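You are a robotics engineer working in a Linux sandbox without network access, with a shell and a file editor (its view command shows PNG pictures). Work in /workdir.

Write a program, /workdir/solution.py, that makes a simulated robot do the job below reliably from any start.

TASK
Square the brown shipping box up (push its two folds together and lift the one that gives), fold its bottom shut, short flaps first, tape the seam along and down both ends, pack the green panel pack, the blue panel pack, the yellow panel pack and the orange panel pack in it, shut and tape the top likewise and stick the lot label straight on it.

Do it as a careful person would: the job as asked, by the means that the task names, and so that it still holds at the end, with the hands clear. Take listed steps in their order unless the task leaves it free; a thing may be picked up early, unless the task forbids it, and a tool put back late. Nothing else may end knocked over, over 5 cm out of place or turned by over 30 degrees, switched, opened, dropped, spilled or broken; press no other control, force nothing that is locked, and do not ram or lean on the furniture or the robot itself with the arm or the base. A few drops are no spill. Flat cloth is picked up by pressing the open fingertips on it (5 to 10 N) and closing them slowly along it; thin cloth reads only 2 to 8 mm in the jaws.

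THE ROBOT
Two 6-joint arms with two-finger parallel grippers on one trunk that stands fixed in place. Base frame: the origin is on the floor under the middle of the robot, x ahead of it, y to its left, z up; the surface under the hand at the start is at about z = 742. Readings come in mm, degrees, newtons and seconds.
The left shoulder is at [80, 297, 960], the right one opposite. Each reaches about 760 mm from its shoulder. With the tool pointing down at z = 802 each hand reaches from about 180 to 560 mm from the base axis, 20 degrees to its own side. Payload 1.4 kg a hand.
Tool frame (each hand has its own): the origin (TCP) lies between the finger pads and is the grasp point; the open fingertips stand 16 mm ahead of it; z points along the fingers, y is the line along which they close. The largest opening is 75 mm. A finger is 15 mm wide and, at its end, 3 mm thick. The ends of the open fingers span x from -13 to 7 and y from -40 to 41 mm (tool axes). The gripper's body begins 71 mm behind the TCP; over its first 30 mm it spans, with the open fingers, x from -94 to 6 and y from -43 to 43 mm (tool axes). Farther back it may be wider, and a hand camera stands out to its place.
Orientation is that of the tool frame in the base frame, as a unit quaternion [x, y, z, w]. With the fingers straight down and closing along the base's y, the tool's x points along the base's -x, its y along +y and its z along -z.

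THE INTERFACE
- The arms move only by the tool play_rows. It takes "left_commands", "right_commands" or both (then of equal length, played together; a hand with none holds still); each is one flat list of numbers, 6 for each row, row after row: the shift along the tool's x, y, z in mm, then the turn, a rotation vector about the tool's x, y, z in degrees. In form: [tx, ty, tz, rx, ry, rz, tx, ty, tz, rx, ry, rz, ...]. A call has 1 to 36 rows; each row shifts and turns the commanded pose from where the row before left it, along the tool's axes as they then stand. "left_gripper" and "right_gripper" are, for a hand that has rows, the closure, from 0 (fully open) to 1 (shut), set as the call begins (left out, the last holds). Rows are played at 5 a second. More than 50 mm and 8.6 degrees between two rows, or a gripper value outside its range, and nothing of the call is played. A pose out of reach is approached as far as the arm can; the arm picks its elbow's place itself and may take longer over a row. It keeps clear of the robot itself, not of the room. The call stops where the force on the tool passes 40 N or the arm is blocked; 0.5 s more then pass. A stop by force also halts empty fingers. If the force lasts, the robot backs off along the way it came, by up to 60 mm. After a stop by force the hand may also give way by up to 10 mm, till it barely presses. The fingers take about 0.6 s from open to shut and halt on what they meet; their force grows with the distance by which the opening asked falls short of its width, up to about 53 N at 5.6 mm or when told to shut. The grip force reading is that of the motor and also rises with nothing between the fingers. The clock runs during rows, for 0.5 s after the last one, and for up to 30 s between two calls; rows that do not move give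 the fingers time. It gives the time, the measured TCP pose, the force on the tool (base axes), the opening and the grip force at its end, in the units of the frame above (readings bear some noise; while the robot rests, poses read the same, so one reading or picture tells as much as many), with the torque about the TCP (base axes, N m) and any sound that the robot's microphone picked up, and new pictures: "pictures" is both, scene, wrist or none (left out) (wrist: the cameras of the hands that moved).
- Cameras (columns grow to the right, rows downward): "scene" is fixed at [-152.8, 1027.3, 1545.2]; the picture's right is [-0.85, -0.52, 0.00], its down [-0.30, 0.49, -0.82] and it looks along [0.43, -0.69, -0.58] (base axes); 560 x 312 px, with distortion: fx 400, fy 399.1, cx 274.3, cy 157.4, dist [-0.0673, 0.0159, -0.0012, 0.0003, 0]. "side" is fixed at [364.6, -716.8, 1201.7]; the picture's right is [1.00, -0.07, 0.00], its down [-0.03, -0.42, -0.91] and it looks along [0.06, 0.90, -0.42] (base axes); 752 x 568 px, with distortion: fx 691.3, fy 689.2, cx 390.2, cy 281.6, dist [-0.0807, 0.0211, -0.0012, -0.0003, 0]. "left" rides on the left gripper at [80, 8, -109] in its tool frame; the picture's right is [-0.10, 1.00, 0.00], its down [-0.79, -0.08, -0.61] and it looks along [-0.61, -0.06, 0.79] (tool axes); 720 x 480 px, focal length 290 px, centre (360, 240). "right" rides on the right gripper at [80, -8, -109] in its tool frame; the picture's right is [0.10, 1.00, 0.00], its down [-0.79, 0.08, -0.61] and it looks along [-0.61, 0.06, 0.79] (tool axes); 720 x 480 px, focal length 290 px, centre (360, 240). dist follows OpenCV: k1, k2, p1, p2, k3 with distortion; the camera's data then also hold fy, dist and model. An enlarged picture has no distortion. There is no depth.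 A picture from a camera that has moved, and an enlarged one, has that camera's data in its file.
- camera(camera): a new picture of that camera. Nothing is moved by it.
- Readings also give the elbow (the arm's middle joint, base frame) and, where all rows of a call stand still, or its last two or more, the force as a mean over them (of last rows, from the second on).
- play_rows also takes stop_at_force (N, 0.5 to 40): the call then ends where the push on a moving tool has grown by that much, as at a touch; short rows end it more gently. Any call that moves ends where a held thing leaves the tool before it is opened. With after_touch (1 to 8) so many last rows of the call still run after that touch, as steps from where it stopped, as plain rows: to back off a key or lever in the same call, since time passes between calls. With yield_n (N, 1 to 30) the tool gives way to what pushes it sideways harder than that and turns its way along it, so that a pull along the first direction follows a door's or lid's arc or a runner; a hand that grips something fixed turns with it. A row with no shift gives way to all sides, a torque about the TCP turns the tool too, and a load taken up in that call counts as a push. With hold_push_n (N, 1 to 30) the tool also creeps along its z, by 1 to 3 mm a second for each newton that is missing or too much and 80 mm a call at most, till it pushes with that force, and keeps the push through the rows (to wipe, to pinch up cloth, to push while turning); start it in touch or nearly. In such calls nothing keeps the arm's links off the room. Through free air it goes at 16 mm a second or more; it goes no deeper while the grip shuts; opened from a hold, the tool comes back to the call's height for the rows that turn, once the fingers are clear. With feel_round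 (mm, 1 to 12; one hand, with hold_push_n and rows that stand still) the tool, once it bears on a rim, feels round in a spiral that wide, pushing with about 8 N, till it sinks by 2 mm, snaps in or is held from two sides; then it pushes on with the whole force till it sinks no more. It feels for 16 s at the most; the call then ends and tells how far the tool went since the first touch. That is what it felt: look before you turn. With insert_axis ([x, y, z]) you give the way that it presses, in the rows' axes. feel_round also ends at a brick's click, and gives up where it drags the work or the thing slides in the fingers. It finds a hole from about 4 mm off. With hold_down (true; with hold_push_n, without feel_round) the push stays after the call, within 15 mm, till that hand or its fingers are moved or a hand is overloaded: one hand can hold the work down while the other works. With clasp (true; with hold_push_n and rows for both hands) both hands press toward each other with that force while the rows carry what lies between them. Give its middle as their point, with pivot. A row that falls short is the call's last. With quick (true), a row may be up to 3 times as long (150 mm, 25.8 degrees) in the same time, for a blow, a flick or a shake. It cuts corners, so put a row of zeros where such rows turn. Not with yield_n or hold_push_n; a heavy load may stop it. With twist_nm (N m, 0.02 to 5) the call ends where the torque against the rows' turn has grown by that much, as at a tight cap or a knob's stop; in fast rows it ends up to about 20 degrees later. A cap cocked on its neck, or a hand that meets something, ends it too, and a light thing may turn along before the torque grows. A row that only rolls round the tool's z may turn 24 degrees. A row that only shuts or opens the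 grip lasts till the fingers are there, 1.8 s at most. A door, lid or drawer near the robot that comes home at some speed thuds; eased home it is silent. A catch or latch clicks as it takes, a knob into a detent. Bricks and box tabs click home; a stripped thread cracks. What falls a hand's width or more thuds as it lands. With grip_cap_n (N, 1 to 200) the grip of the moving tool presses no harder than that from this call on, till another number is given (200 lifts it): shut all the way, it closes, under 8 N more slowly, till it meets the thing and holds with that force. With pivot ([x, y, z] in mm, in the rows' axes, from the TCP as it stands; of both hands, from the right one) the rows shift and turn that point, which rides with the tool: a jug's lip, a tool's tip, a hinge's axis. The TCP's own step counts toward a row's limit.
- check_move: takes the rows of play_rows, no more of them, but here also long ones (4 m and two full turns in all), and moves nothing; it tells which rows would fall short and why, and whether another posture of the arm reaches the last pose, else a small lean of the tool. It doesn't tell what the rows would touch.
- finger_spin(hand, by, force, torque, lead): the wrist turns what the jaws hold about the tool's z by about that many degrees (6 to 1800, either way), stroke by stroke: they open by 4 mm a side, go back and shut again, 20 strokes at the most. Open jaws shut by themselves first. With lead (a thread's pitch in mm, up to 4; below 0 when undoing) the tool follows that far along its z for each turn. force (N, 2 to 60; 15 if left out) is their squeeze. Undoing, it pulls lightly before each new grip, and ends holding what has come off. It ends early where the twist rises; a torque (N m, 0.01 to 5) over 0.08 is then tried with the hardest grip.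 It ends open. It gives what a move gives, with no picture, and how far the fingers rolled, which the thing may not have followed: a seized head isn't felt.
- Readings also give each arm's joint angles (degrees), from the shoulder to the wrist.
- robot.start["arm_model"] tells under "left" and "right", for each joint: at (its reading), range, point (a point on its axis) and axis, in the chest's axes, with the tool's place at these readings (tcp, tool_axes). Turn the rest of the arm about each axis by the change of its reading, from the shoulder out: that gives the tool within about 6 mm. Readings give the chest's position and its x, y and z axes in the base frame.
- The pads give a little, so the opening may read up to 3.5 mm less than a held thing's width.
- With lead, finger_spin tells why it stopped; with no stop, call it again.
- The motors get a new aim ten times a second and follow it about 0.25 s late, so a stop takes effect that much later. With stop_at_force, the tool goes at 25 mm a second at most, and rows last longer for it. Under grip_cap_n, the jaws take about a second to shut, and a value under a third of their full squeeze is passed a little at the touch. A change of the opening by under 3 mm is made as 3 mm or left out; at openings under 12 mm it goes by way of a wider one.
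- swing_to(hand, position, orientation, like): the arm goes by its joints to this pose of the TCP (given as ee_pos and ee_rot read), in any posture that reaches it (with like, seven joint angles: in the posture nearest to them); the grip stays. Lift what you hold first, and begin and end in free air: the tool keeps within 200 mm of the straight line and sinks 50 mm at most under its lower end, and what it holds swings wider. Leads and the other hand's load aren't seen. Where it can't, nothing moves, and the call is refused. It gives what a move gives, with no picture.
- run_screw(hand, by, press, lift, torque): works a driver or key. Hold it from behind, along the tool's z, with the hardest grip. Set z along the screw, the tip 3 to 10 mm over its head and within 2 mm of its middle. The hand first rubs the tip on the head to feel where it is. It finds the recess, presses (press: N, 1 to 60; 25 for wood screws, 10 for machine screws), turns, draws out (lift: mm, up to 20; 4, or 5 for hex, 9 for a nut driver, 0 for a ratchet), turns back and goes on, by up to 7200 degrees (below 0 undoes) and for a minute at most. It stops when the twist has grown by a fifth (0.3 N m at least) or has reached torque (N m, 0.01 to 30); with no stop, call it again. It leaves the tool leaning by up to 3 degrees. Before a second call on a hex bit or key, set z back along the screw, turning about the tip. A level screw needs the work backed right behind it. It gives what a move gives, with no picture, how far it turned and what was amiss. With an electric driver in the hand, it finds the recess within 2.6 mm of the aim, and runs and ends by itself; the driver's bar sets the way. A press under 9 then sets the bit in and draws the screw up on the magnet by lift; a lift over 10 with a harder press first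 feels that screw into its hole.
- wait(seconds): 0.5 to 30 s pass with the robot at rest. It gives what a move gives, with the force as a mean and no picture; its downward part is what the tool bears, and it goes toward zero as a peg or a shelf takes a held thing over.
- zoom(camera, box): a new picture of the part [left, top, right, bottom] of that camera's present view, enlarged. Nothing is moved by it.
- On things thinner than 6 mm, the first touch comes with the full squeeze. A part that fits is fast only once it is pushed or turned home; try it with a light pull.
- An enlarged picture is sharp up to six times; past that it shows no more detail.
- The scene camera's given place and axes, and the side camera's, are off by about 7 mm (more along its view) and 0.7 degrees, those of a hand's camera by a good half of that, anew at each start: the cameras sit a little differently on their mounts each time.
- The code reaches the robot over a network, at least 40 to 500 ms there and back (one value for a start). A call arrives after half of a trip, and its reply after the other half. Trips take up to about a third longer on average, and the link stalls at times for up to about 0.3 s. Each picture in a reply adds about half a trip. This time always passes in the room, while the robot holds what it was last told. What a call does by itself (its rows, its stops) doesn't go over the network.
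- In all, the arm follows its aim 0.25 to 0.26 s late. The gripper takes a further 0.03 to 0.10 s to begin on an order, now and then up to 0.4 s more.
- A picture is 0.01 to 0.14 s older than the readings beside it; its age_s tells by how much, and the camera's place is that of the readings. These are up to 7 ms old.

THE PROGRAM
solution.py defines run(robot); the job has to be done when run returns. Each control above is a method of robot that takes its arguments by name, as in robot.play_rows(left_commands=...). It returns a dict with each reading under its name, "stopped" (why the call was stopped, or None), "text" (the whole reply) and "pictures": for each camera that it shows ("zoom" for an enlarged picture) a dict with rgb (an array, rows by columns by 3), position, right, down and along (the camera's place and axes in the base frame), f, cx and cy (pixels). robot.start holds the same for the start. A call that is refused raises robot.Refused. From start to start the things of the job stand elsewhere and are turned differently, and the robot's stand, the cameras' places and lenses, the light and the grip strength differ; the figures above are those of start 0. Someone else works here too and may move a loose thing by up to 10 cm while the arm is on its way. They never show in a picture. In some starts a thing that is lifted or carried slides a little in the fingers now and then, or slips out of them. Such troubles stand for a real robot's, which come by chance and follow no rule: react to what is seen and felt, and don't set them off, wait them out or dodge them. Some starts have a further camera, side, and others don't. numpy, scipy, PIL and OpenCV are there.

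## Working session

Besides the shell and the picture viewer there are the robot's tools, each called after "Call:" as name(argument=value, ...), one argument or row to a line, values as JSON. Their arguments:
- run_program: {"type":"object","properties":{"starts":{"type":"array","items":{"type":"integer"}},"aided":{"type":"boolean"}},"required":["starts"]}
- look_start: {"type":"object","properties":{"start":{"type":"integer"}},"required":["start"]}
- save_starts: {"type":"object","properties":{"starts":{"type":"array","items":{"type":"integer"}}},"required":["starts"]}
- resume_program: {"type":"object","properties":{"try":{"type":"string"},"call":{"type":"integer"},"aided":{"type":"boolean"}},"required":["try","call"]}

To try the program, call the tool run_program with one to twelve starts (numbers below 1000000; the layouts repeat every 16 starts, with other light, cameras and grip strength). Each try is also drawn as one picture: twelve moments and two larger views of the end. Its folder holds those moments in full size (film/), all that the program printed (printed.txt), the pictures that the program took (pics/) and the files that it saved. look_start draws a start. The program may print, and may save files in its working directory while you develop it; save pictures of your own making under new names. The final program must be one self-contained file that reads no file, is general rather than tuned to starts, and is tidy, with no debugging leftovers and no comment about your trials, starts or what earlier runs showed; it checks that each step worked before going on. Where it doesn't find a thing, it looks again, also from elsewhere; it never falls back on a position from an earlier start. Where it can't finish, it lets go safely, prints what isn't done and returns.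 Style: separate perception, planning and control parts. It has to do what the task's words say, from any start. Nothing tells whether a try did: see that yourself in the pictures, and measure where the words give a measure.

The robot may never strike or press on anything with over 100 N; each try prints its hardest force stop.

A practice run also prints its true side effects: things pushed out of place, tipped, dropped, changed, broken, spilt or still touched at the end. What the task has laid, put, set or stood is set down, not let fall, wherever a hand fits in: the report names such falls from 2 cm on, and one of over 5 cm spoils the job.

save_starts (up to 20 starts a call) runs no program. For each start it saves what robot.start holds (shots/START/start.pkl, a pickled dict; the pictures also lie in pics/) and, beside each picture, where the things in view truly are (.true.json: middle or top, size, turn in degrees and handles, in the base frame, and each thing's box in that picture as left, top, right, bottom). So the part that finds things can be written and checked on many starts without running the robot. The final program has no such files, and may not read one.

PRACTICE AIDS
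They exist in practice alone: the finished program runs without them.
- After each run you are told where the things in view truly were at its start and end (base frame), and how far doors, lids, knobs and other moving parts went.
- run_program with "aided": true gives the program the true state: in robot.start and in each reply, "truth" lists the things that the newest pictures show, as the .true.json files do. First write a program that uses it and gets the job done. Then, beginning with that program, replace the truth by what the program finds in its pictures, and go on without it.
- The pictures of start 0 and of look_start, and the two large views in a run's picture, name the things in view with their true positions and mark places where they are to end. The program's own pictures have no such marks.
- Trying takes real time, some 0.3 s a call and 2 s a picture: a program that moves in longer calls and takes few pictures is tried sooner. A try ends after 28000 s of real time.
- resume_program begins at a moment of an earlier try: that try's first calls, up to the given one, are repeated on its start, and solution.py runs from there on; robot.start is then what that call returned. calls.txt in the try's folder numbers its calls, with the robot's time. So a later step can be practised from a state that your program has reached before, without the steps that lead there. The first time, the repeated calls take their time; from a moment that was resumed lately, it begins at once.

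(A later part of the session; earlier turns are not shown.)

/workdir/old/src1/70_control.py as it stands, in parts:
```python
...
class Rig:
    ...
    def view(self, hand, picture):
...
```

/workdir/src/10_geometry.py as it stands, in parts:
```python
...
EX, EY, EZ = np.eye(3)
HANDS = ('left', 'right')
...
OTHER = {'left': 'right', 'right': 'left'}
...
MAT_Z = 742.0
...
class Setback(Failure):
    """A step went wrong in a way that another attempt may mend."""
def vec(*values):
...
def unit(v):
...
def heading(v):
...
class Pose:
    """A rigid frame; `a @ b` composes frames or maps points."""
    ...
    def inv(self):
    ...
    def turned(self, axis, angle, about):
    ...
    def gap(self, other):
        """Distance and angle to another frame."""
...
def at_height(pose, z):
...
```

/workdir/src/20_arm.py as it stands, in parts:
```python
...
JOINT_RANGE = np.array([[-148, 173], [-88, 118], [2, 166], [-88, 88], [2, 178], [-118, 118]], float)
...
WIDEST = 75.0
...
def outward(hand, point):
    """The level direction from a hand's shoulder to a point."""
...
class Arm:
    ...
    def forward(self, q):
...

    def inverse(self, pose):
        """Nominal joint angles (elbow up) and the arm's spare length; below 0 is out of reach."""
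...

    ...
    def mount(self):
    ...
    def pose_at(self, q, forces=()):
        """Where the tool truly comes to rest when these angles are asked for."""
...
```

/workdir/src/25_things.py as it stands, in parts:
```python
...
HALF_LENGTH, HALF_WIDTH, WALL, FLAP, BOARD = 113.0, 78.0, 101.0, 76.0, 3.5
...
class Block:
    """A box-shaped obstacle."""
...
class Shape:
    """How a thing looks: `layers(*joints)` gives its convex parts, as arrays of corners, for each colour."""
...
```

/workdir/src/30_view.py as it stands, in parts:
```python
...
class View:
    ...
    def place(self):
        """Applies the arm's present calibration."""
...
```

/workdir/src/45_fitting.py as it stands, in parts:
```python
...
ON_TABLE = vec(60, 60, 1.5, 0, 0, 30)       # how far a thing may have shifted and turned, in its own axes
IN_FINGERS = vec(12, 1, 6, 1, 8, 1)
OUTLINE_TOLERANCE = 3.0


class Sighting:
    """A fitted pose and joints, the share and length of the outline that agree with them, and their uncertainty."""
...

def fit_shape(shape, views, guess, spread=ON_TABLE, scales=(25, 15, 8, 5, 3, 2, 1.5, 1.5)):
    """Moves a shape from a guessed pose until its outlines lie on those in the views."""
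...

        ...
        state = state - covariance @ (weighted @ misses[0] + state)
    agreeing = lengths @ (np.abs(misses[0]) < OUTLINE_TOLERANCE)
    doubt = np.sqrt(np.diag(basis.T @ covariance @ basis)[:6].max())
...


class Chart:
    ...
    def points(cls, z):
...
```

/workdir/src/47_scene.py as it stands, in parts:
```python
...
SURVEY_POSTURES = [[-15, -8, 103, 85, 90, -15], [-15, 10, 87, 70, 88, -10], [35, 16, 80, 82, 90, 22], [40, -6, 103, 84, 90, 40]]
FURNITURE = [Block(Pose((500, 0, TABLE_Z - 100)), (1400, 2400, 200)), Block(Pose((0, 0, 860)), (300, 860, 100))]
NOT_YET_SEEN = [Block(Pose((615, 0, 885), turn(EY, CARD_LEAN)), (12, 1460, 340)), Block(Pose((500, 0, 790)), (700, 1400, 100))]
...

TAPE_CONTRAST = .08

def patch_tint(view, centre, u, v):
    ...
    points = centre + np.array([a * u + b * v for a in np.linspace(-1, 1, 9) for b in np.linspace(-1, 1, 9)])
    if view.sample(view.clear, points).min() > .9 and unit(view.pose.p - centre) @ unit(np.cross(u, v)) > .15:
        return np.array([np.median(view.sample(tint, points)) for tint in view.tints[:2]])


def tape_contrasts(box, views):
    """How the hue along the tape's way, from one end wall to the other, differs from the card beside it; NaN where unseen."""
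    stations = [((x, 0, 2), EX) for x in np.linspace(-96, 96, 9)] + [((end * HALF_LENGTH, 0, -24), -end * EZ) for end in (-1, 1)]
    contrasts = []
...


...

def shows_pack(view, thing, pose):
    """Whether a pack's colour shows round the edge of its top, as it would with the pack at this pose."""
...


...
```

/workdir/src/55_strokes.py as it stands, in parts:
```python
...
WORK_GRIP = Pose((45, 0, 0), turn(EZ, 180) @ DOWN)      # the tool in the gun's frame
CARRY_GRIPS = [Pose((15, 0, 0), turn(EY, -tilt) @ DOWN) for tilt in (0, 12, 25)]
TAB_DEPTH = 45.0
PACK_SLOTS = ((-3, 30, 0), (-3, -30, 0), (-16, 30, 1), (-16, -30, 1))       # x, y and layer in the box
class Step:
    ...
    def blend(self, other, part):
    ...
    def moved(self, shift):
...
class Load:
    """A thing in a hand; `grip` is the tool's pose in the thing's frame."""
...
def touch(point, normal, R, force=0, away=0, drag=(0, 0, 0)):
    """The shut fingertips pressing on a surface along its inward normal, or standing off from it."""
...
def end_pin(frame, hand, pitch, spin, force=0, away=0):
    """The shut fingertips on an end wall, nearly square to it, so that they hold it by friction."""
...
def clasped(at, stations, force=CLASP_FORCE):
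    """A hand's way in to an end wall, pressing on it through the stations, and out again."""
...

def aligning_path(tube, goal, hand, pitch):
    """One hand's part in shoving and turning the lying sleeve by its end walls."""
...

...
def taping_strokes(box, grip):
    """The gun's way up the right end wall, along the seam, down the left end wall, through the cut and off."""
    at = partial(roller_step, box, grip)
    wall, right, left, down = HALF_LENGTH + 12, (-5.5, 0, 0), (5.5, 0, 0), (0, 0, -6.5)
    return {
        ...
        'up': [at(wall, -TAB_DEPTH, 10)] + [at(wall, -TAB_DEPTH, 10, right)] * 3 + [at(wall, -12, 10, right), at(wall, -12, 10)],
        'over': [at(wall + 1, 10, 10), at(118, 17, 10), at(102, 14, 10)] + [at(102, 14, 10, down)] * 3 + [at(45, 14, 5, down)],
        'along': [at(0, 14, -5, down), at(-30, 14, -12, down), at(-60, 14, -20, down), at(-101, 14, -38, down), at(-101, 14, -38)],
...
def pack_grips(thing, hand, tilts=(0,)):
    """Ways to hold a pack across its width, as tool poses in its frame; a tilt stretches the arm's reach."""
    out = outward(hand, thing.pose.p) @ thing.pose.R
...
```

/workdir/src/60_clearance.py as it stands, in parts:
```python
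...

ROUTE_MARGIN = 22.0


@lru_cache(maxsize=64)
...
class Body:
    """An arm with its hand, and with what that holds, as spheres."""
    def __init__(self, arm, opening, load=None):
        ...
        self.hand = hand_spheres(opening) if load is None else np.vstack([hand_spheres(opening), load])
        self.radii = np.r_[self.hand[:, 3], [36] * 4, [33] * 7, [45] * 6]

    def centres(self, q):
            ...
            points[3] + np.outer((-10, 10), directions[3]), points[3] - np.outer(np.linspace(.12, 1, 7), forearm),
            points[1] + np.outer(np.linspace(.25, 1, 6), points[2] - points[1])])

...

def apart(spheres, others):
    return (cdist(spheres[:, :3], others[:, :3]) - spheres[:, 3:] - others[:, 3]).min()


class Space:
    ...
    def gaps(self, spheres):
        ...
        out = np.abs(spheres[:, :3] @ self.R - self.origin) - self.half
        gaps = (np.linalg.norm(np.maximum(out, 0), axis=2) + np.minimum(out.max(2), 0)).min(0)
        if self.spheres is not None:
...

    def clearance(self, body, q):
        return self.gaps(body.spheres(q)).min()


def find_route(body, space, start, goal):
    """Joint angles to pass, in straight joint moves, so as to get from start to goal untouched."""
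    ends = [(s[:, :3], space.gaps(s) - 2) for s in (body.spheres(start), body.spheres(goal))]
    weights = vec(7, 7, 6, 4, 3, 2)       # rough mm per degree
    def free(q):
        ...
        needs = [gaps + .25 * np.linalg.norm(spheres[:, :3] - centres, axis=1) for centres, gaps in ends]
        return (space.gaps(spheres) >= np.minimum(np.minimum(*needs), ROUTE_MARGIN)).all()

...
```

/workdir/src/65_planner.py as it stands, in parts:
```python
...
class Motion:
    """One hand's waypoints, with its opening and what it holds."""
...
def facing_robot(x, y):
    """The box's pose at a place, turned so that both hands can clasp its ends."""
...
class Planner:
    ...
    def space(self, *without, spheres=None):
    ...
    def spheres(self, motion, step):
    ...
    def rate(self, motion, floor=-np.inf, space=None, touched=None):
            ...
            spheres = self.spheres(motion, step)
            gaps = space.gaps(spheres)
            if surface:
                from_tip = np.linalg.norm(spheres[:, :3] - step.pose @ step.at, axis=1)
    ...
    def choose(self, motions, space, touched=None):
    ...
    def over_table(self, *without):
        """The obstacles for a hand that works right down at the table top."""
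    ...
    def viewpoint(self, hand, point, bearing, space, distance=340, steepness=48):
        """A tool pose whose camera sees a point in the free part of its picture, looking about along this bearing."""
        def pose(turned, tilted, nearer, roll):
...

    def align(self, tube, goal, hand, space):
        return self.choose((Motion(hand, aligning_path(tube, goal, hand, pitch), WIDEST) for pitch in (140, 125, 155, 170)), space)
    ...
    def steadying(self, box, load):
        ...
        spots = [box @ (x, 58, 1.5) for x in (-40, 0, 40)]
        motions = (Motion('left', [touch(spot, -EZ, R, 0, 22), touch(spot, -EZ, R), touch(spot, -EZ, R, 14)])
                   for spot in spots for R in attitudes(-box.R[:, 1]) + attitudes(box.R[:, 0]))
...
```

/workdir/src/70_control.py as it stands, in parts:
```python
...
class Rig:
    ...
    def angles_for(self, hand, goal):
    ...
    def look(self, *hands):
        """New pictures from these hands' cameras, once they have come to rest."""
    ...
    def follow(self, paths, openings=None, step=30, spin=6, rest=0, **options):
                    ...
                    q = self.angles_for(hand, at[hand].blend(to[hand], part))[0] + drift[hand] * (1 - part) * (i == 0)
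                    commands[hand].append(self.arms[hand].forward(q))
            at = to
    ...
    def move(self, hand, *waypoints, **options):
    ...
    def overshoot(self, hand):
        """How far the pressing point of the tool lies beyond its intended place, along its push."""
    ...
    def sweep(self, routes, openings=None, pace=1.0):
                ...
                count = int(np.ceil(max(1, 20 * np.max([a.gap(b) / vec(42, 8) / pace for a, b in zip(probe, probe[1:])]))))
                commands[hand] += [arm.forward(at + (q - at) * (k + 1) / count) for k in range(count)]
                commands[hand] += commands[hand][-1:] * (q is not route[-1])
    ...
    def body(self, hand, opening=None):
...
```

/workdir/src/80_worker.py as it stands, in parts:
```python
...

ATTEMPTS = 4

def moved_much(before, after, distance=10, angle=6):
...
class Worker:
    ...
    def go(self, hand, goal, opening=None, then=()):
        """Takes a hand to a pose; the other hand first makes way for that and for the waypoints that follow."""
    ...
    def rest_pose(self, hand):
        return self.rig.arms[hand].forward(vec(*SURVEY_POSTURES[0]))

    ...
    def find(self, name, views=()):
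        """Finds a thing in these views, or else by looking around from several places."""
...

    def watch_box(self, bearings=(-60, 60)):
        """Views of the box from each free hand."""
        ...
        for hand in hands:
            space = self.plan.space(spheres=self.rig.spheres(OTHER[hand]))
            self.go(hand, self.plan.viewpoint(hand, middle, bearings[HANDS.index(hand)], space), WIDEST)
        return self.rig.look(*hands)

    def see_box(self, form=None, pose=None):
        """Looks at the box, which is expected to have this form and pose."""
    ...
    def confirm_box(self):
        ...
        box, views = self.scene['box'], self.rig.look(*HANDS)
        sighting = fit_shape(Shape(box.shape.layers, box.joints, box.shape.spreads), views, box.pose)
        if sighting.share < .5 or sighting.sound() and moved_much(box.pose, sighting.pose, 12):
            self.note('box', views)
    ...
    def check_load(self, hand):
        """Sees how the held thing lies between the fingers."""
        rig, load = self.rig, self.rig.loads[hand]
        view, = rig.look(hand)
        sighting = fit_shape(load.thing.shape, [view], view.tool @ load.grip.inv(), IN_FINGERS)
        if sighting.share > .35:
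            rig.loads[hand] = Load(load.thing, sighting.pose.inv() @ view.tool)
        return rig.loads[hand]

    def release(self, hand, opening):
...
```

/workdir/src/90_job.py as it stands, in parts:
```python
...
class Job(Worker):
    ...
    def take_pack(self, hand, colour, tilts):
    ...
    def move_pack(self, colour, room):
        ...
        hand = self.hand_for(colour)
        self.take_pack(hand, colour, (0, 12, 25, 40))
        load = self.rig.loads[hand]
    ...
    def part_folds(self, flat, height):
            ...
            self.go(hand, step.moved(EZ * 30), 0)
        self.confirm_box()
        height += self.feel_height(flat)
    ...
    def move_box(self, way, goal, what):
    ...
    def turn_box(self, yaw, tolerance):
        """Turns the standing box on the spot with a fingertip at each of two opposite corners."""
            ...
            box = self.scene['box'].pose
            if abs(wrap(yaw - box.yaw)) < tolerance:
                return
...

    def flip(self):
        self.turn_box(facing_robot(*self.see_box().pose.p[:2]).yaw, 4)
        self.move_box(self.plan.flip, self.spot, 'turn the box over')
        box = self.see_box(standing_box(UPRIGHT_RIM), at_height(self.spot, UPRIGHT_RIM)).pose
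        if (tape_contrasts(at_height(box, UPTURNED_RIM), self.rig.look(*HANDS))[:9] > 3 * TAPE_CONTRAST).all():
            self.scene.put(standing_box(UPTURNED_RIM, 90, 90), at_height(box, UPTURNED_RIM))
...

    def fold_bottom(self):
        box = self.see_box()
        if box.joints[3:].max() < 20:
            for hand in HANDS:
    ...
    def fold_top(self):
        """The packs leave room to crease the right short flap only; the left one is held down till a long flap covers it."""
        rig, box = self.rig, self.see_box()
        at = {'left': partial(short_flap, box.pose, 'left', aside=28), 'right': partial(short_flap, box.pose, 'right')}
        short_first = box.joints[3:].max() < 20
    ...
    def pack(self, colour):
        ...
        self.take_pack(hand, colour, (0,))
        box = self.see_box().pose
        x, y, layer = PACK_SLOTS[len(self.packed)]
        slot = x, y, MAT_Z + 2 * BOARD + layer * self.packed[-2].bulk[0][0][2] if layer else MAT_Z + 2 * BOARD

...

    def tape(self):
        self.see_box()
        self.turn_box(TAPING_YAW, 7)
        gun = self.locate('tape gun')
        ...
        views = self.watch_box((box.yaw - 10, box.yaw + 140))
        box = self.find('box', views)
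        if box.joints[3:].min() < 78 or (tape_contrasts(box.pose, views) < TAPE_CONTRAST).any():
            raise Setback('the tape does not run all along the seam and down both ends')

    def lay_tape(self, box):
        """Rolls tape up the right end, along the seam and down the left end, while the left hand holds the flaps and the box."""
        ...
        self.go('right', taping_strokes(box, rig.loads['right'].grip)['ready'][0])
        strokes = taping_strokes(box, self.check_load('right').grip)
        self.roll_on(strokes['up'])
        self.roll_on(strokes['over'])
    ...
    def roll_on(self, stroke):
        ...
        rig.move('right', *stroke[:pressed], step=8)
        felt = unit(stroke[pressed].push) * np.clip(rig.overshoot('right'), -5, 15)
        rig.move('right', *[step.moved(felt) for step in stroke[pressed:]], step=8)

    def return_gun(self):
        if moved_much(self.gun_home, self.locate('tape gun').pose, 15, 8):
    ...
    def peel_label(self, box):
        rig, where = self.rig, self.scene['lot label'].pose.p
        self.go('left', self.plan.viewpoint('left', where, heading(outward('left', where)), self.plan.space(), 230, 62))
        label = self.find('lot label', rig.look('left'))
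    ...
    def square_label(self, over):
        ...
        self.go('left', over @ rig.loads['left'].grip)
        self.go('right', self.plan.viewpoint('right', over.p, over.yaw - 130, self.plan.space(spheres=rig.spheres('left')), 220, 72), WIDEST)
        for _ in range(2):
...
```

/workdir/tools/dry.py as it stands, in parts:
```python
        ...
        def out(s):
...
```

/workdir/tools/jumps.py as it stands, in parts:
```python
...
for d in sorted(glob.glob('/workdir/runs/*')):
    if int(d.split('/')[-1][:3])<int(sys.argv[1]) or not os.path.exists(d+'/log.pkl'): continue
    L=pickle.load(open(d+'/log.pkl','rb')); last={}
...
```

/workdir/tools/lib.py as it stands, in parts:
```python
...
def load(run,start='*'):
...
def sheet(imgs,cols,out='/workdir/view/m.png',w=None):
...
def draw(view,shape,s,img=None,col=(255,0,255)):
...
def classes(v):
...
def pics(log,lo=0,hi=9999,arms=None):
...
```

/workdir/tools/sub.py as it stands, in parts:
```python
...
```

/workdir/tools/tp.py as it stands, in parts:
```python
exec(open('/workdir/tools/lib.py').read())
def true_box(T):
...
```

```bash
cd /workdir && python3 tools/jumps.py 60 | cut -c1-150; cat > /tmp/d.py <<'E'
exec(open('/workdir/tools/lib.py').read())
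import collections
S=collections.defaultdict(list)
for d in sorted(glob.glob('runs/0[67]*')):
    if int(d[5:8])<66 or not os.path.exists(d+'/log.pkl'): continue
    L=pickle.load(open(d+'/log.pkl','rb'))
    for e in L:
        if 'confirm_box' in e['where']:
            for x in e['say']:
                if x.startswith('conf'): S[(e.get('step'),e['where'][e['where'].index('confirm_box')-2+('perform' not in e['where'])])].append(float(x.split('share ')[1].split()[0]))
for k,v in S.items(): print(k,len(v),sorted(v)[:8])
L=load(73,79); ims=[]
for v in pics(L,96,96):
    b=job_at(L,95).scene['box']; ims+=[draw(v,b.shape,Sighting(b.pose,b.joints,0,0,0)),classes(v)]
sheet(ims,2)
E
python3 /tmp/d.py
```

```text
061_start29 98 99 green panel pack [301. 180. 760.] [290. 181. 760.] ['square', 'open_sleeve']
061_start31 46 47 box left wall [508.  84. 773.] [513.  57. 775.] ['square', 'open_sleeve']
062_start31 105 106 box left wall [486.  42. 750.] [479.  21. 752.] ['main']
062_start32 137 138 yellow panel pack [ 322. -218.  761.] [ 313. -262.  760.] ['main']
062_start32 141 142 yellow panel pack [ 313. -263.  760.] [ 311. -269.  760.] ['main']
062_start32 151 152 yellow panel pack [ 310. -278.  760.] [ 311. -284.  760.] ['main']
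062_start32 158 159 yellow panel pack [ 311. -285.  760.] [ 312. -292.  760.] ['main']
062_start32 164 165 red tape gun [ 454. -343.  769.] [ 459. -339.  769.] ['main', 'settle']
062_start32 167 168 yellow panel pack [ 312. -292.  760.] [ 313. -298.  760.] ['main']
066_start32 161 162 yellow panel pack [ 320. -221.  760.] [ 319. -227.  760.] ['main']
067_start33 50 SLIP ['square', 'make_room', 'move_pack', 'take_pack', 'take'] stopped in row 7 (right hand): the held  [939, 833]
067_start33 49 50 orange panel pack [ 400. -229.  760.] [ 394. -225.  760.] ['make_room', 'move_pack', 'take_pack', 'take']
067_start33 101 102 box left wall [429. 131. 750.] [428. 106. 750.] ['square', 'push_folds']
067_start33 119 SLIP ['square', 'make_room', 'move_pack', 'take_pack', 'take'] stopped in row 7 (right hand): the held  [939, 836]
067_start33 185 186 box left wall [401. 100. 868.] [307.  87. 868.] ['fold_bottom', 'fold_long']
067_start34 103 104 yellow panel pack [ 316. -277.  760.] [ 310. -296.  760.] ['square', 'push_folds']
067_start37 122 123 box left wall [407.  81. 869.] [327.  70. 868.] ['fold_bottom', 'fold_long']
067_start38 50 SLIP ['square', 'make_room', 'move_pack', 'take_pack', 'take'] stopped in row 7 (left hand): the held t [830, 940]
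067_start38 51 SLIP ['square', 'make_room', 'back_off'] stopped in row 1 (left hand): the held t [830, 940]
067_start38 111 112 box left wall [406.  79. 868.] [315.  81. 868.] ['fold_bottom', 'fold_long']
067_start39 90 91 box left wall [408. -27. 750.] [402. -63. 750.] ['square', 'push_folds']
067_start39 119 137 label feeder [529. 224. 777.] [522. 229. 777.] ['square', 'raise_fold']
067_start40 103 104 box left wall [379.  58. 868.] [293.  58. 868.] ['fold_bottom', 'fold_long']
068_start42 197 198 box left wall [416. 194. 778.] [412. 221. 778.] ['see_box', 'watch_box', 'go', 'travel']
068_start42 233 234 green panel pack [318. 318. 760.] [311. 340. 760.] ['see_box', 'watch_box', 'go', 'travel']
068_start42 233 234 box left wall [410. 221. 777.] [403. 247. 777.] ['see_box', 'watch_box', 'go', 'travel']
068_start44 63 64 yellow panel pack [ 340. -277.  761.] [ 339. -283.  761.] ['square', 'push_folds']
068_start46 62 63 yellow panel pack [ 414. -341.  760.] [ 367. -363.  760.] ['square', 'push_folds', 'go', 'travel']
068_start46 400 401 green panel pack [389.  13. 769.] [359.  16. 769.] ['fold_top', 'let_flaps_go']
068_start46 400 401 blue panel pack [328.  12. 769.] [298.  12. 769.] ['fold_top', 'let_flaps_go']
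068_start46 396 401 box left wall [360. 124. 794.] [326. 127. 794.] ['fold_top', 'let_flaps_go']
070_start58 82 SLIP ['square', 'lay_sleeve_out', 'make_room', 'move_pack', 'take_pack', 'take'] stopped in row 7 (right hand): the held  [940, 826]
072_start64 167 168 box left wall [389. 121. 868.] [369. 116. 868.] ['fold_bottom', 'fold_long']
072_start64 168 169 box left wall [369. 116. 868.] [298. 100. 868.] ['fold_bottom', 'fold_long']
072_start64 169 170 box left wall [298. 100. 868.] [333. 117. 868.] ['fold_bottom', 'fold_long']
072_start64 188 189 box left wall [318. 111. 868.] [274. 101. 868.] ['fold_bottom', 'fold_long']
072_start71 45 46 blue panel pack [550.  85. 760.] [624.  71. 760.] ['make_room', 'move_pack', 'take_pack', 'take']
072_start71 159 SLIP ['stand_up', 'move_box', 'make_room', 'move_pack', 'take_pack', 'take'] stopped in row 7 (left hand): the held t [828, 1007]
073_start67 189 190 box left wall [315.  35. 868.] [310.  12. 868.] ['tape', 'lay_tape', 'roll_on']
073_start69 42 43 orange panel pack [ 535. -287.  760.] [ 574. -295.  760.] ['take_pack', 'take', 'go', 'travel']
073_start69 43 44 orange panel pack [ 574. -295.  760.] [ 592. -298.  760.] ['move_pack', 'take_pack', 'take', 'look']
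073_start69 370 SLIP ['pack', 'go', 'travel'] stopped in row 10 (right hand): the held [1015, 940]
073_start72 439 440 green panel pack [415.   7. 767.] [398.  23. 768.] ['tape', 'lay_tape']
073_start72 439 440 blue panel pack [370. -34. 768.] [350. -13. 768.] ['tape', 'lay_tape']
073_start72 439 440 box left wall [321.  64. 794.] [311.  89. 794.] ['tape', 'lay_tape']
073_start72 440 441 green panel pack [398.  23. 768.] [383.  44. 768.] ['tape', 'lay_tape', 'go', 'travel']
073_start72 440 441 blue panel pack [350. -13. 768.] [333.  10. 768.] ['tape', 'lay_tape', 'go', 'travel']
073_start72 440 441 box left wall [311.  89. 794.] [299. 114. 794.] ['tape', 'lay_tape', 'go', 'travel']
073_start72 441 442 green panel pack [383.  44. 768.] [358.  44. 768.] ['tape', 'lay_tape']
073_start72 441 442 blue panel pack [333.  10. 768.] [310.   7. 768.] ['tape', 'lay_tape']
073_start72 441 442 box left wall [299. 114. 794.] [268. 108. 794.] ['tape', 'lay_tape']
073_start72 442 443 green panel pack [358.  44. 768.] [305.  90. 768.] ['tape', 'lay_tape']
073_start72 442 443 blue panel pack [310.   7. 768.] [254.  59. 768.] ['tape', 'lay_tape']
073_start72 444 445 green panel pack [306.  91. 768.] [307. 107. 768.] ['tape', 'lay_tape', 'roll_on']
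073_start72 444 445 blue panel pack [254.  59. 768.] [259.  70. 768.] ['tape', 'lay_tape', 'roll_on']
073_start72 442 448 box left wall [268. 108. 794.] [218. 173. 794.] ['tape', 'lay_tape', 'travel']
073_start72 448 449 green panel pack [307. 109. 768.] [310. 180. 767.] ['tape', 'lay_tape']
073_start72 448 449 blue panel pack [259.  71. 768.] [287. 123. 768.] ['tape', 'lay_tape']
073_start72 448 449 box left wall [218. 173. 794.] [200. 191. 794.] ['tape', 'lay_tape']
073_start79 469 470 green panel pack [425.  11. 768.] [392.  50. 768.] ['tape', 'lay_tape']
073_start79 469 470 blue panel pack [382. -32. 768.] [343.  14. 768.] ['tape', 'lay_tape']
073_start79 469 470 box left wall [333.  69. 794.] [308. 120. 794.] ['tape', 'lay_tape']
073_start79 472 473 green panel pack [392.  51. 768.] [377.  58. 768.] ['tape', 'lay_tape']
073_start79 472 473 blue panel pack [343.  14. 768.] [324.  29. 767.] ['tape', 'lay_tape']
073_start80 490 491 green panel pack [429.  43. 767.] [437.  35. 768.] ['tape', 'lay_tape', 'grip']
073_start80 490 491 blue panel pack [384.   2. 768.] [392.  -5. 768.] ['tape', 'lay_tape', 'grip']
073_start94 337 SLIP ['pack', 'take_pack', 'take'] stopped in row 7 (left hand): the held t [832, 1008]
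073_start94 564 565 green panel pack [425.  13. 767.] [390.  53. 767.] ['tape', 'lay_tape']
073_start94 564 565 blue panel pack [379. -26. 768.] [339.  21. 768.] ['tape', 'lay_tape']
073_start94 564 565 box left wall [331.  72. 794.] [307. 125. 794.] ['tape', 'lay_tape']
073_start94 567 568 green panel pack [390.  53. 767.] [379.  61. 767.] ['tape', 'lay_tape']
073_start94 567 568 blue panel pack [339.  21. 768.] [324.  37. 768.] ['tape', 'lay_tape']
073_start94 567 568 box left wall [307. 125. 794.] [308. 145. 794.] ['tape', 'lay_tape']
(1, 'square') 7 [0.85, 0.86, 0.87, 0.88, 0.88, 0.9, 0.91]
(1, 'push_folds') 28 [0.26, 0.72, 0.74, 0.81, 0.81, 0.86, 0.94, 0.94]
(2, 'move_box') 31 [0.37, 0.4, 0.54, 0.56, 0.57, 0.58, 0.58, 0.58]
(4, 'turn_box') 13 [0.69, 0.81, 0.9, 0.9, 0.92, 0.93, 0.94, 0.96]
(5, 'turn_box') 12 [0.85, 0.91, 0.91, 0.92, 0.93, 0.93, 0.94, 0.94]
(1, 'lay_sleeve_out') 17 [0.74, 0.77, 0.8, 0.84, 0.85, 0.86, 0.86, 0.87]
(5, 'move_box') 11 [0.66, 0.68, 0.7, 0.71, 0.72, 0.76, 0.78, 0.79]
(11, 'turn_box') 11 [0.74, 0.8, 0.82, 0.88, 0.91, 0.96, 0.96, 0.97]
(1, 'part_folds') 14 [0.92, 0.94, 0.95, 0.95, 0.96, 0.96, 0.97, 0.98]
(1, 'raise_fold') 14 [0.82, 0.87, 0.92, 0.93, 0.94, 0.94, 0.94, 0.95]
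(3, 'fold_bottom') 15 [0.9, 0.99, 0.99, 0.99, 0.99, 1.0, 1.0, 1.0]
(10, 'fold_top') 8 [0.96, 0.97, 0.99, 1.0, 1.0, 1.0, 1.0, 1.0]
```

View /workdir/view/m.png

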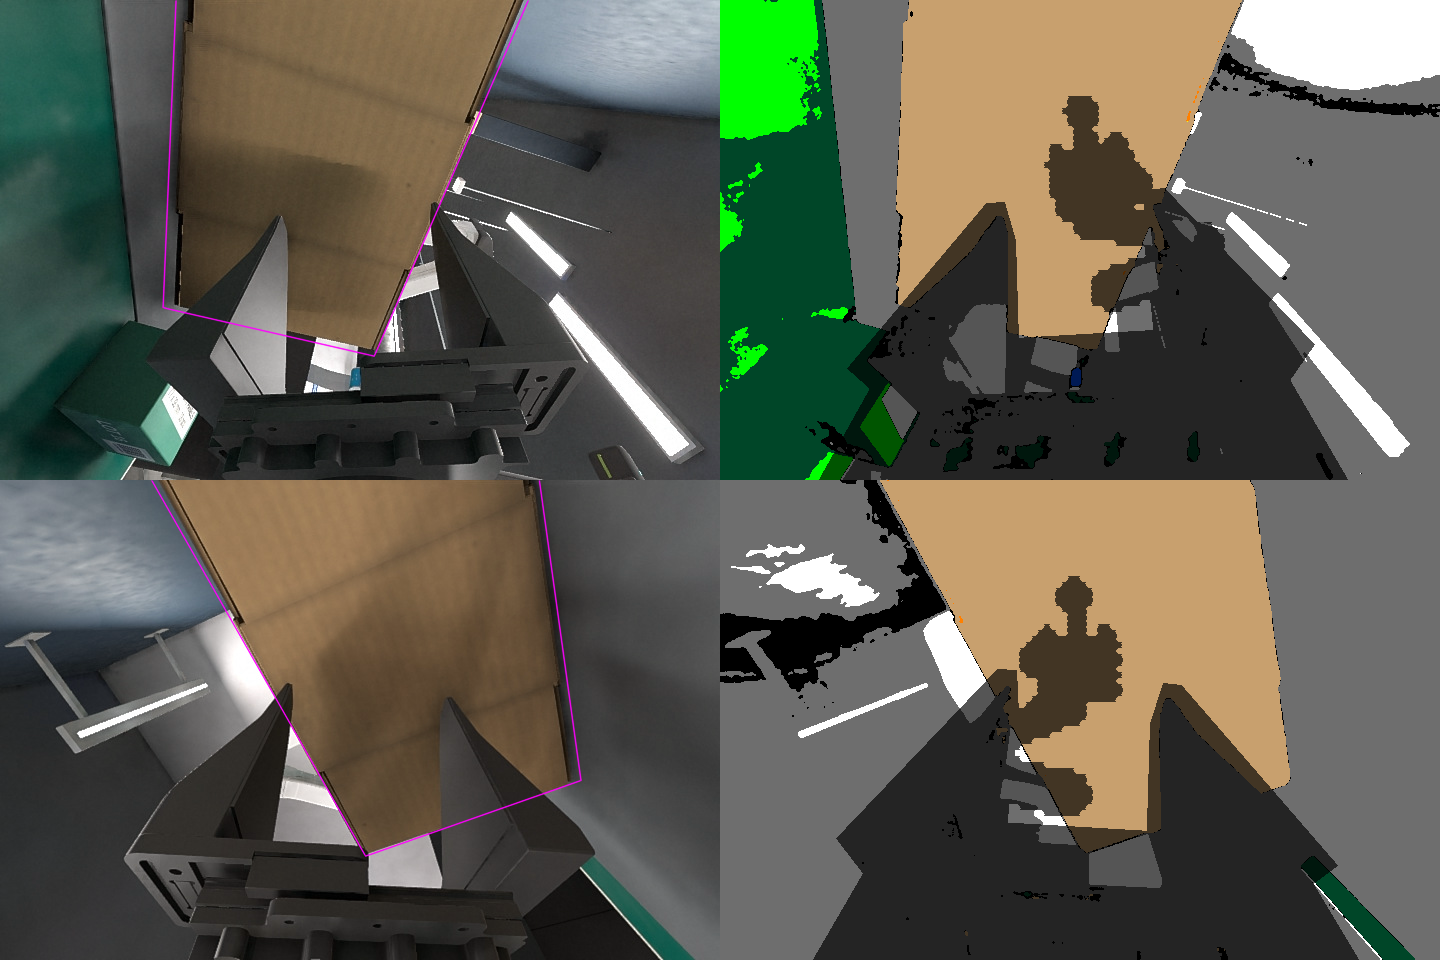

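```bash
cd /workdir && cat > /tmp/e.py <<'E'
exec(open('tools/sub.py').read())
# fitting
sub('45',"IN_FINGERS = vec(12, 1, 6, 1, 8, 1)\nOUTLINE_TOLERANCE = 3.0\n","")
sub('45',"def fit_shape(shape, views, guess, spread=ON_TABLE, scales=(25, 15, 8, 5, 3, 2, 1.5, 1.5)):","def fit_shape(shape, views, guess, spread=ON_TABLE, scales=(25, 15, 8, 5, 3, 2, 1.5, 1.5), tolerance=3):")
sub('45',"< OUTLINE_TOLERANCE","< tolerance")
sub('80',"views, box.pose)\n        if sighting.share < .5 or","views, box.pose, tolerance=7)\n        if sighting.share < .5 or")
sub('47',"def shows_pack(",'''def seen_grip(thing, grip, view):
    """The grip in which a hand's own view shows the thing that it took in this grip: barely shifted, or slid and turned."""
    shape = Shape({colour: [grip.inv() @ part for part in parts] for colour, parts in thing.shape.layers().items()})
    firm, slid = (fit_shape(shape, [view], view.tool, spread) for spread in (vec(12, 1, 4, 0, 0, 0), vec(20, 1, 20, 0, 15, 0)))
    sighting = slid if slid.share > firm.share + .11 else firm
    return grip @ sighting.pose.inv() @ view.tool if sighting.share > .35 else grip


def shows_pack(''')
swap('80',"        view, = rig.look(hand)\n        sighting = fit_shape(load","        return rig.loads[hand]\n","        rig.loads[hand] = Load(load.thing, seen_grip(load.thing, load.grip, *rig.look(hand)))\n")
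# tape check
sub('47',"@ unit(np.cross(u, v)) > .15","@ unit(np.cross(u, v)) > .3")
sub('47',"HALF_LENGTH, 0, -24)","HALF_LENGTH, 0, -28)")
# body
sub('47',"Block(Pose((0, 0, 860)), (300, 860, 100))]","Block(Pose((0, 0, 826)), (344, 880, 82))]")
sub('60',"[36] * 4, [33] * 7, [45] * 6]","[36] * 4, [33] * 7, 56, [45] * 6]")
sub('60',"points[1] + np.outer(np.linspace(.25, 1, 6), points[2] - points[1])])","points[1] + np.outer(np.linspace(0, 1, 7), points[2] - points[1])])")
sub('60',"ROUTE_MARGIN = 22.0\n","ROUTE_MARGIN = 22.0\nHAND_PART, UPPER_ARM_PART = slice(-18), slice(-7, None)       # of an arm's spheres\n")
sub('60',"""    def clearance(self, body, q):
        return self.gaps(body.spheres(q)).min()
""",'''    def arm_gaps(self, spheres):
        """The same for an arm's spheres, whose hand also has to keep off its own upper arm."""
        gaps = self.gaps(spheres)
        gaps[HAND_PART] = np.minimum(gaps[HAND_PART], distances(spheres[HAND_PART], spheres[UPPER_ARM_PART]))
        return gaps

    def clearance(self, body, q):
        return self.arm_gaps(body.spheres(q)).min()
''')
sub('60',"""def apart(spheres, others):
    return (cdist(spheres[:, :3], others[:, :3]) - spheres[:, 3:] - others[:, 3]).min()
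""","""def distances(spheres, others):
    return (cdist(spheres[:, :3], others[:, :3]) - others[:, 3]).min(1) - spheres[:, 3]


def apart(spheres, others):
    return distances(spheres, others).min()
""")
swap('60',"        gaps = (np.linalg.norm(np.maximum(out, 0)","    def arm_gaps","""        gaps = (np.linalg.norm(np.maximum(out, 0), axis=2) + np.minimum(out.max(2), 0)).min(0) - spheres[:, 3]
        return gaps if self.spheres is None else np.minimum(gaps, distances(spheres, self.spheres))

""")
sub('60',"space.gaps(s) - 2","space.arm_gaps(s) - 2")
sub('60',"return (space.gaps(spheres) >=","return (space.arm_gaps(spheres) >=")
sub('65',"            gaps = space.gaps(spheres)\n            if surface","            gaps = space.arm_gaps(spheres)\n            if surface")
sub('90',"self.take_pack(hand, colour, (0, 12, 25, 40))","self.take_pack(hand, colour, (0, 12, -12, 25, -25, 40, -40))")
sub('55',"a tilt stretches the arm's reach.","a tilt takes the fingers farther out or in.")
# joint clipping
sub('20',"    def inverse(self, pose):",'''    def command(self, q):
        """The pose to ask for so as to get these angles, as far as the joints go."""
        return self.forward(np.clip(q, *JOINT_RANGE.T))

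    def inverse(self, pose):''')
sub('70',"commands[hand].append(self.arms[hand].forward(q))","commands[hand].append(self.arms[hand].command(q))")
sub('70',"commands[hand] += [arm.forward(at + (q - at) * (k + 1) / count)","commands[hand] += [arm.command(at + (q - at) * (k + 1) / count)")
sub('80',"return self.rig.arms[hand].forward(vec(*SURVEY_POSTURES[0]))","return self.rig.arms[hand].pose_at(vec(*SURVEY_POSTURES[0]))")
# taping
sub('55',"TAB_DEPTH = 45.0","TAB_DEPTH = 43.0")
sub('55',"(-5.5, 0, 0), (5.5, 0, 0), (0, 0, -6.5)","(-5.5, 0, 0), (5.2, 0, 0), (0, 0, -6.5)")
sub('55',"'over': [at(wall + 1, 10, 10), at(118, 17, 10), at(102, 14, 10)] + [at(102, 14, 10, down)] * 3","'over': [at(wall + 1, 12, 10), at(114, 23, 10), at(94, 19, 10)] + [at(94, 16, 10, down)] * 3")
sub('55',"[at(45, 14, 5, down)]","[at(45, 16, 5, down)]")
sub('65',"touch(spot, -EZ, R, 14)","touch(spot, -EZ, R, 20)")
swap('90',"        felt = unit(stroke[pressed].push)","    def return_gun","""        beyond = rig.overshoot('right')
        if beyond > 20:
            raise Setback('the roller finds nothing to press on')
        felt = unit(stroke[pressed].push) * np.clip(beyond, -5, 8)
        rig.move('right', *[step.moved(felt) for step in stroke[pressed:]], step=8)

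""")
sub('90',"""        strokes = taping_strokes(box, self.check_load('right').grip)
""","""        strokes = taping_strokes(box, self.firm_gun_grip())
""")
sub('90',"""        box = self.see_box().pose
        self.lay_tape(box)
""","""        self.firm_gun_grip()
        box = self.see_box().pose
        self.lay_tape(box)
""")
sub('90',"    def lay_tape(self, box):","""    def firm_gun_grip(self):
        grip = self.check_load('right').grip
        if moved_much(WORK_GRIP, grip, 14, 8):
            raise Setback('the tape gun has slid in the fingers')
        return grip

    def lay_tape(self, box):""")
# straying box
sub('55',"def aligning_path(",'''def shoving_path(box, spot, hand, pitch, spin):
    """One hand's part in sliding the standing box over the table."""
    def at(part, force, away):
        return end_pin(at_height(box.blend(spot, part), min(box.p[2] - 17, MAT_Z + 95)), hand, pitch, spin, force, away)
    return clasped(at, [(0,), (.5,), (1,)], 8)


def aligning_path(''')
sub('65',"    def align(self,","""    def shove(self, box, spot, hand, space):
        options = itertools.product((180, 150, 210), (92, 270, 110, 250))
        return self.choose((Motion(hand, shoving_path(box, spot, hand, *option)) for option in options), space)

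    def align(self,""")
sub('90',"    def flip(self):\n        self.turn_box(facing_robot(*self.see_box().pose.p[:2]).yaw, 4)",'''    def box_on_spot(self):
        """Looks at the standing box, and slides it back to the work spot if it has strayed."""
        box = self.see_box()
        if at_height(self.spot, box.z).gap(box.pose)[0] > 45:
            self.turn_box(facing_robot(*box.pose.p[:2]).yaw, 8)
            self.move_box(self.plan.shove, self.spot, 'slide the box back')
            box = self.see_box(pose=at_height(self.spot, box.z))
        return box

    def flip(self):
        self.turn_box(facing_robot(*self.see_box().pose.p[:2]).yaw, 4)''')
sub('90',"    def tape(self):\n        self.see_box()\n","    def tape(self):\n        self.box_on_spot()\n")
sub('90',"    def fold_bottom(self):\n        box = self.see_box()\n","    def fold_bottom(self):\n        box = self.box_on_spot()\n")
sub('90',"        rig, box = self.rig, self.see_box()\n        at = {","        rig, box = self.rig, self.box_on_spot()\n        at = {")
sub('80',"ATTEMPTS = 4","ATTEMPTS = 6")
E
python3 /tmp/e.py && grep -n "OUTLINE_TOL\|IN_FINGERS" -r src tools dev/harness.py; cat tools/dry_patch.py | head -70; cat tools/dryall.sh
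```

```text
moved_to=lambda *a:None
shows_pack=lambda *a:True
flattened_label=lambda l,v,e:e
tape_contrasts=lambda *a:np.full(11,.15)
#!/bin/bash
# dry-run layouts in two processes
L=${@:-0 1 2 3 4 5 6 7 8 9 10 11 12 13 14 15}
echo $L | tr ' ' '\n' | OMP_NUM_THREADS=1 OPENBLAS_NUM_THREADS=1 xargs -P2 -I{} sh -c 'python3 /workdir/tools/dry.py {} > /tmp/dry_{}.txt 2>&1'
for k in $L; do cat /tmp/dry_$k.txt | cut -c1-150 | awk '{k=$0; sub(/^\[[0-9]+\]/,"",k); if(!(k in s)){s[k]=1; print}}' | grep -v "persist:\|^\[[0-9]*\] \['" | tail -9; done
```

```bash
cd /workdir && cat > /tmp/d.py <<'E'
exec(open('/workdir/tools/lib.py').read())
for r,s in [(72,71),(72,75),(72,78),(73,80),(73,69),(73,94),(73,72),(73,67),(73,79)]:
    L=load(r,s); seen=False
    for k,e in enumerate(L):
        if 'lay_tape' in e['where']: seen=True
        if seen and e['where'][:2]==['tape','watch_box'] and e['views']:
            seen=False; V=pics(L,e['n'],e['n']); B=job_at(L,e['n']+1).scene['box'].pose
            c=[float(unit(v.pose.p-B@(end*113,0,-28))@B.R[:,0]*end) for v,end in zip(V,(-1,1))]
            print(s,e['n'],np.round(c,2).tolist(),(tape_contrasts(B,V)*100).round())
E
python3 /tmp/d.py; sed -n 1,200p tools/dry.py | grep -n "check_load\|fit_shape\|seen_grip"
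```

```text
71 332 [0.51, 0.17] [51. 58. 61. 62. 58. 54. 50. 47. 47. 40. nan]
71 590 [0.42, 0.23] [50. 54. 56. 59. 59. 58. 58. 55. 52. 43. nan]
75 251 [0.54, 0.12] [48. 53. 58. 59. 58. 59. 57. 55. 53. 41. nan]
75 525 [0.43, 0.22] [29. 41. 52. 58. 60. 60. 60. 59. 59. 43. nan]
78 233 [0.52, 0.17] [49. 58. 64. 63. 61. 59. 56. 56. 54. 34. nan]
78 490 [0.44, 0.22] [38. 50. 58. 62. 62. 62. 61. 59. 59. 37. nan]
80 211 [0.5, 0.26] [44. 54. 58. 59. 59. 57. 55. 53. 50. 45. nan]
80 569 [0.44, 0.22] [33. 46. 53. 57. 58. 58. 56. 55. 56. 42. nan]
69 230 [0.56, 0.15] [57. 60. 62. 60. 58. 53. 51. 49. 57. 56. nan]
69 526 [0.44, 0.22] [35. 47. 55. 57. 59. 59. 59. 57. 56. 39. nan]
94 282 [0.51, 0.23] [45. 54. 59. 60. 60. 57. 55. 54. 53. 45. nan]
94 587 [0.16, 0.59] [nan  0. 42. 41. 41. 53. 58. 59. 20. nan 61.]
72 226 [0.53, 0.16] [53. 60. 62. 61. 58. 54. 51. 47. 46. 49. nan]
72 463 [0.45, 0.23] [ 2. 39. 41. 23. 53.  1. 88. 60. 82. 40. nan]
67 208 [0.51, 0.05] [60. 63. 62. 58. 56. 49. 45. 42. 54.  1. nan]
67 274 [0.54, 0.21] [60. 64. 65. 60. 56. 50. 44. 44. 54. 57. nan]
67 326 [0.55, 0.16] [61. 64. 63. 58. 55. 50. 44. 44. 55. 56. nan]
79 235 [0.53, 0.13] [47. 55. 59. 60. 58. 56. 56. 54. 53. 46. nan]
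79 493 [0.15, 0.59] [ 1.  0. 32. 30. 40. 51. 56.  1.  9. nan 58.]
64:    N['fit_shape']=lambda sh,v,g,*a,**k:N['Sighting'](g,sh.joints,1,500,.5)
```

```bash
cd /workdir && cat > /tmp/d.py <<'E'
exec(open('/workdir/tools/lib.py').read())
for r,s,n in [(72,71,332),(72,71,590),(72,75,251),(72,78,233),(72,78,490),(73,80,211),(73,69,230),(73,67,274),(73,79,235)]:
    L=load(r,s); j=job_at(L,n+1); j.scene.fixed[1]=FURNITURE[1]; B=j.scene['box'].pose; P=B@(113,0,-28); o=[]
    for b,d,st in [(140,260,40),(160,230,40),(150,200,35),(170,200,45)]:
        t=j.plan.viewpoint('right',P,B.yaw+b,j.plan.space(spheres=j.rig.spheres('left')),d,st); c=(t@j.rig.arms['right'].mount()).p
        o.append('%.2f %s'%(unit(c-P)@B.R[:,0],c.round()))
    print(s,n,*o)
E
python3 /tmp/d.py
```

```text
71 332 0.59 [ 516. -261. 1058.] 0.59 [ 512. -238. 1039.] 0.53 [ 482. -228. 1006.] 0.61 [ 531. -198. 1032.]
71 590 0.59 [ 479. -260.  983.] 0.59 [ 478. -237.  964.] 0.71 [ 505. -220.  931.] 0.56 [ 529. -156.  980.]
75 251 0.38 [ 469. -297. 1058.] 0.59 [ 534. -275. 1039.] 0.53 [ 503. -265. 1006.] 0.50 [ 543. -209. 1055.]
78 233 0.59 [ 538. -300. 1058.] 0.59 [ 535. -277. 1039.] 0.61 [ 555. -237. 1032.] 0.61 [ 555. -237. 1032.]
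78 490 0.59 [ 494. -298.  983.] 0.59 [ 493. -275.  964.] 0.71 [ 522. -260.  931.] 0.61 [ 518. -238.  957.]
80 211 0.59 [ 499. -255. 1058.] 0.59 [ 498. -232. 1039.] 0.53 [ 468. -219. 1006.] 0.61 [ 520. -194. 1032.]
69 230 0.59 [ 531. -297. 1058.] 0.59 [ 528. -274. 1039.] 0.53 [ 498. -263. 1006.] 0.61 [ 547. -234. 1032.]
67 274 0.59 [ 489. -355. 1058.] 0.59 [ 488. -332. 1039.] 0.53 [ 459. -318. 1006.] 0.61 [ 512. -294. 1032.]
79 235 0.59 [ 539. -297. 1058.] 0.59 [ 536. -275. 1039.] 0.53 [ 505. -264. 1006.] 0.50 [ 545. -209. 1055.]
```

```bash
cd /workdir && cat > /tmp/e.py <<'E'
exec(open('tools/sub.py').read())
sub('80',"    def watch_box(self",'''    def face(self, hand, point, bearing, *standoff):
        """Points a hand's camera at a place."""
        space = self.plan.space(spheres=self.rig.spheres(OTHER[hand]))
        self.go(hand, self.plan.viewpoint(hand, point, bearing, space, *standoff), WIDEST)

    def watch_box(self''')
sub('80',"""            space = self.plan.space(spheres=self.rig.spheres(OTHER[hand]))
            self.go(hand, self.plan.viewpoint(hand, middle, bearings[HANDS.index(hand)], space), WIDEST)
""","""            self.face(hand, middle, bearings[HANDS.index(hand)])
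""")
sub('90',"self.go('left', self.plan.viewpoint('left', where, heading(outward('left', where)), self.plan.space(), 230, 62))","self.face('left', where, heading(outward('left', where)), 230, 62)")
sub('90',"self.go('right', self.plan.viewpoint('right', over.p, over.yaw - 130, self.plan.space(spheres=rig.spheres('left')), 220, 72), WIDEST)","self.face('right', over.p, over.yaw - 130, 220, 72)")
sub('90',"""        box = self.find('box', views)
        if box.joints[3:].min() < 78 or (tape_contrasts(box.pose, views) < TAPE_CONTRAST).any():""","""        box = self.find('box', views)
        self.face('right', box.pose @ (HALF_LENGTH, 0, -28), box.pose.yaw + 160, 230, 40)
        if box.joints[3:].min() < 78 or (tape_contrasts(box.pose, views + self.rig.look('right')) < TAPE_CONTRAST).any():""")
sub('47',"TAPE_CONTRAST = .08","TAPE_CONTRAST = .12")
sub('90',"3 * TAPE_CONTRAST","2 * TAPE_CONTRAST")
E
python3 /tmp/e.py && ./build.py && time tools/dryall.sh
```

```text
== layout 0
[413] reached step 15 t 1017.5
   cpu 27
== layout 1
[427] reached step 15 t 1046.7
   cpu 29
== layout 2
[430] reached step 15 t 1068.2
   cpu 34
== layout 3
[216] Trying again: there is no room or reach to grip the blue panel pack.
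[221] EXC step 7 Setback('there is no room or reach to grip the blue panel pack')
   cpu 27
== layout 4
[449] reached step 15 t 1077.7
   cpu 31
== layout 5
[440] reached step 15 t 1064.0
   cpu 25
== layout 6
[435] reached step 15 t 1082.7
   cpu 28
== layout 7
[469] reached step 15 t 1132.1
   cpu 34
== layout 8
[424] reached step 15 t 1041.8
   cpu 29
== layout 9
[441] reached step 15 t 1073.5
   cpu 30
== layout 10
[458] reached step 15 t 1105.0
   cpu 29
== layout 11
[454] reached step 15 t 1091.8
   cpu 27
== layout 12
[429] reached step 15 t 1060.1
   cpu 24
== layout 13
[448] reached step 15 t 1100.4
   cpu 37
== layout 14
[443] reached step 15 t 1073.5
   cpu 26
== layout 15
[430] reached step 15 t 1056.2
   cpu 24
real	4m9.155s
user	7m45.654s
sys	0m2.234s
```

```bash
cd /workdir && cat tools/plan.py | head -40; cat > /tmp/d.py <<'E'
exec(open('/workdir/tools/lib.py').read())
L=load(73,67); e=[e for e in L if e.get('step')==7][0]; j=job_at(L,e['n']); j.scene.fixed[1]=FURNITURE[1]; print(e['n'],{k:(t.pose.p.round(),round(t.pose.yaw)) for k,t in j.scene.items()})
t=j.scene['blue']; arm=j.rig.arms['left']; print(arm.errors[:9])
tl=(0,-12,-25,-40,-50)
for k,g in enumerate(pack_grips(t,'left',tl)):
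    o=[]
    for h in (0,28,55):
        tool=(t.pose@g).moved(EZ*h); q,m=arm.angles_for(tool); s=Body(arm,66).spheres(q); G=j.plan.over_table('blue').arm_gaps(s); o.append('m%.0f g%.0f#%d'%(m,G.min(),G.argmin()))
    print(tl[k//2],(t.pose@g).R[:,0].round(1),q.round(),*o)
E
python3 /tmp/d.py
```

```text
exec(open('/workdir/tools/lib.py').read())
LAY=pickle.load(open('/workdir/tools/layouts.pkl','rb'))
def planner(k):
    l=LAY[k]; s=Scene(); p,R,half=l['card']; s.fixed=FURNITURE+[Block(Pose(p,R),2*half)]; s.table=l['table']
    for n,(p,y) in l['seen'].items(): s[n].pose=flat_pose(p,y)
    return Planner(arms_of(l['errors']),s)
def chart(s,title='',spheres=None,extra=(),res=3.6):
    im=np.full((int(720/res),int(1440/res),3),255,np.uint8); px=lambda P:np.round(np.column_stack([640-np.asarray(P)[:,1],800-np.asarray(P)[:,0]])/res).astype(np.int32)
    cv2.fillConvexPoly(im,px(s.table),(205,235,215))
    for x in range(100,800,100): im[px([(x,0)])[0,1],::4]=120
    for y in range(-700,601,100): im[::4,px([(0,y)])[0,0]]=120 if y else 0
    for x in spheres if spheres is not None else (): cv2.circle(im,tuple(px([x])[0].tolist()),int(x[3]/res),(255,150,255),1)
    c=s.fixed[2]; cv2.polylines(im,[px(c.pose@np.array([(-28,-235,-165),(-28,235,-165)]))],False,(0,0,0),2)
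    for n,t in s.items():
        for b in t.blocks() if t.pose else (): cv2.fillConvexPoly(im,cv2.convexHull(px(b.corners())),{'box':MC['card'],'tape gun':(255,0,0),'lot label':(90,90,90),**MC}[n])
    for b in extra: cv2.polylines(im,[cv2.convexHull(px(b.corners()))],True,(0,0,255),1)
    cv2.putText(im,str(title),(3,15),0,.5,(0,0,0)); return im
def why(P,motion,without=('box','tape gun',*PACK_COLOURS)):
    r=P.rate(motion); worst=(r,'reach')
    obs={'table':P.scene.fixed[:1],'trunk':P.scene.fixed[1:2],'card':P.scene.fixed[2:3],**{n:t.blocks() for n,t in P.scene.items() if n not in without and t.pose}}
    for k,st in enumerate(motion.steps):
        sp=P.spheres(motion,st)
        for n,b in obs.items():
            g=Space(b).gaps(sp); i=g.argmin(); part='fing' if i<38 else 'body' if i<53 else 'cam' if i<59 else 'load' if i<len(sp)-17 else 'wrist' if i<len(sp)-13 else 'arm'
            worst=min(worst,(g[i],'%s/%s@%d'%(n.split()[-1],part,k)))
    return worst
402 {'box': (array([389., -50., 844.]), -97), 'tape gun': (array([ 205., -586.,  769.]), 1), 'lot label': (array([393., 248., 815.]), -85), 'blue': (array([206., 236., 780.]), 90), 'yellow': (array([ 229., -405.,  780.]), 74), 'orange': (array([ 476., -421.,  780.]), 78)}
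[ 0.   0.1  0.2  3.1 -0.1 -1.  14.4 -0.5  1.6]
0 [0. 1. 0.] [ 38. -13. 152.  37.  90. -51.] m8 g-23#15 m11 g-20#11 m14 g-16#8
0 [-0. -1.  0.] [ 10. -22. 158.  41.  90. 101.] m1 g-23#37 m4 g-19#33 m8 g-15#29
-12 [0.  1.  0.1] [ 36.   0. 143.  45.  88. -54.] m18 g-13#15 m20 g-13#15 m23 g-11#8
-12 [-0.  -1.  -0.1] [ 13.  -8. 149.  48.  92. 103.] m11 g-12#37 m14 g-11#33 m15 g-9#26
-25 [0.  1.  0.2] [ 39.   4. 141.  46.  91. -51.] m21 g-14#15 m23 g-14#15 m25 g-11#8
-25 [-0.  -1.  -0.2] [ 18.  -7. 147.  50.  96. 109.] m9 g-11#37 m9 g-10#33 m9 g-9#26
-40 [0.1 1.  0.3] [ 44.  10. 138.  49.  96. -46.] m25 g-17#15 m26 g-17#15 m28 g-15#11
-40 [-0.1 -1.  -0.3] [ 25.  -3. 144.  53. 102. 116.] m2 g-12#37 m2 g-11#33 m2 g-9#26
-50 [0.1 0.9 0.4] [ 47.  16. 135.  51.  99. -42.] m29 g-19#15 m29 g-19#15 m31 g-19#15
-50 [-0.1 -0.9 -0.4] [ 31.   1. 142.  56. 106. 122.] m-4 g-12#37 m-4 g-12#37 m-4 g-10#29
```

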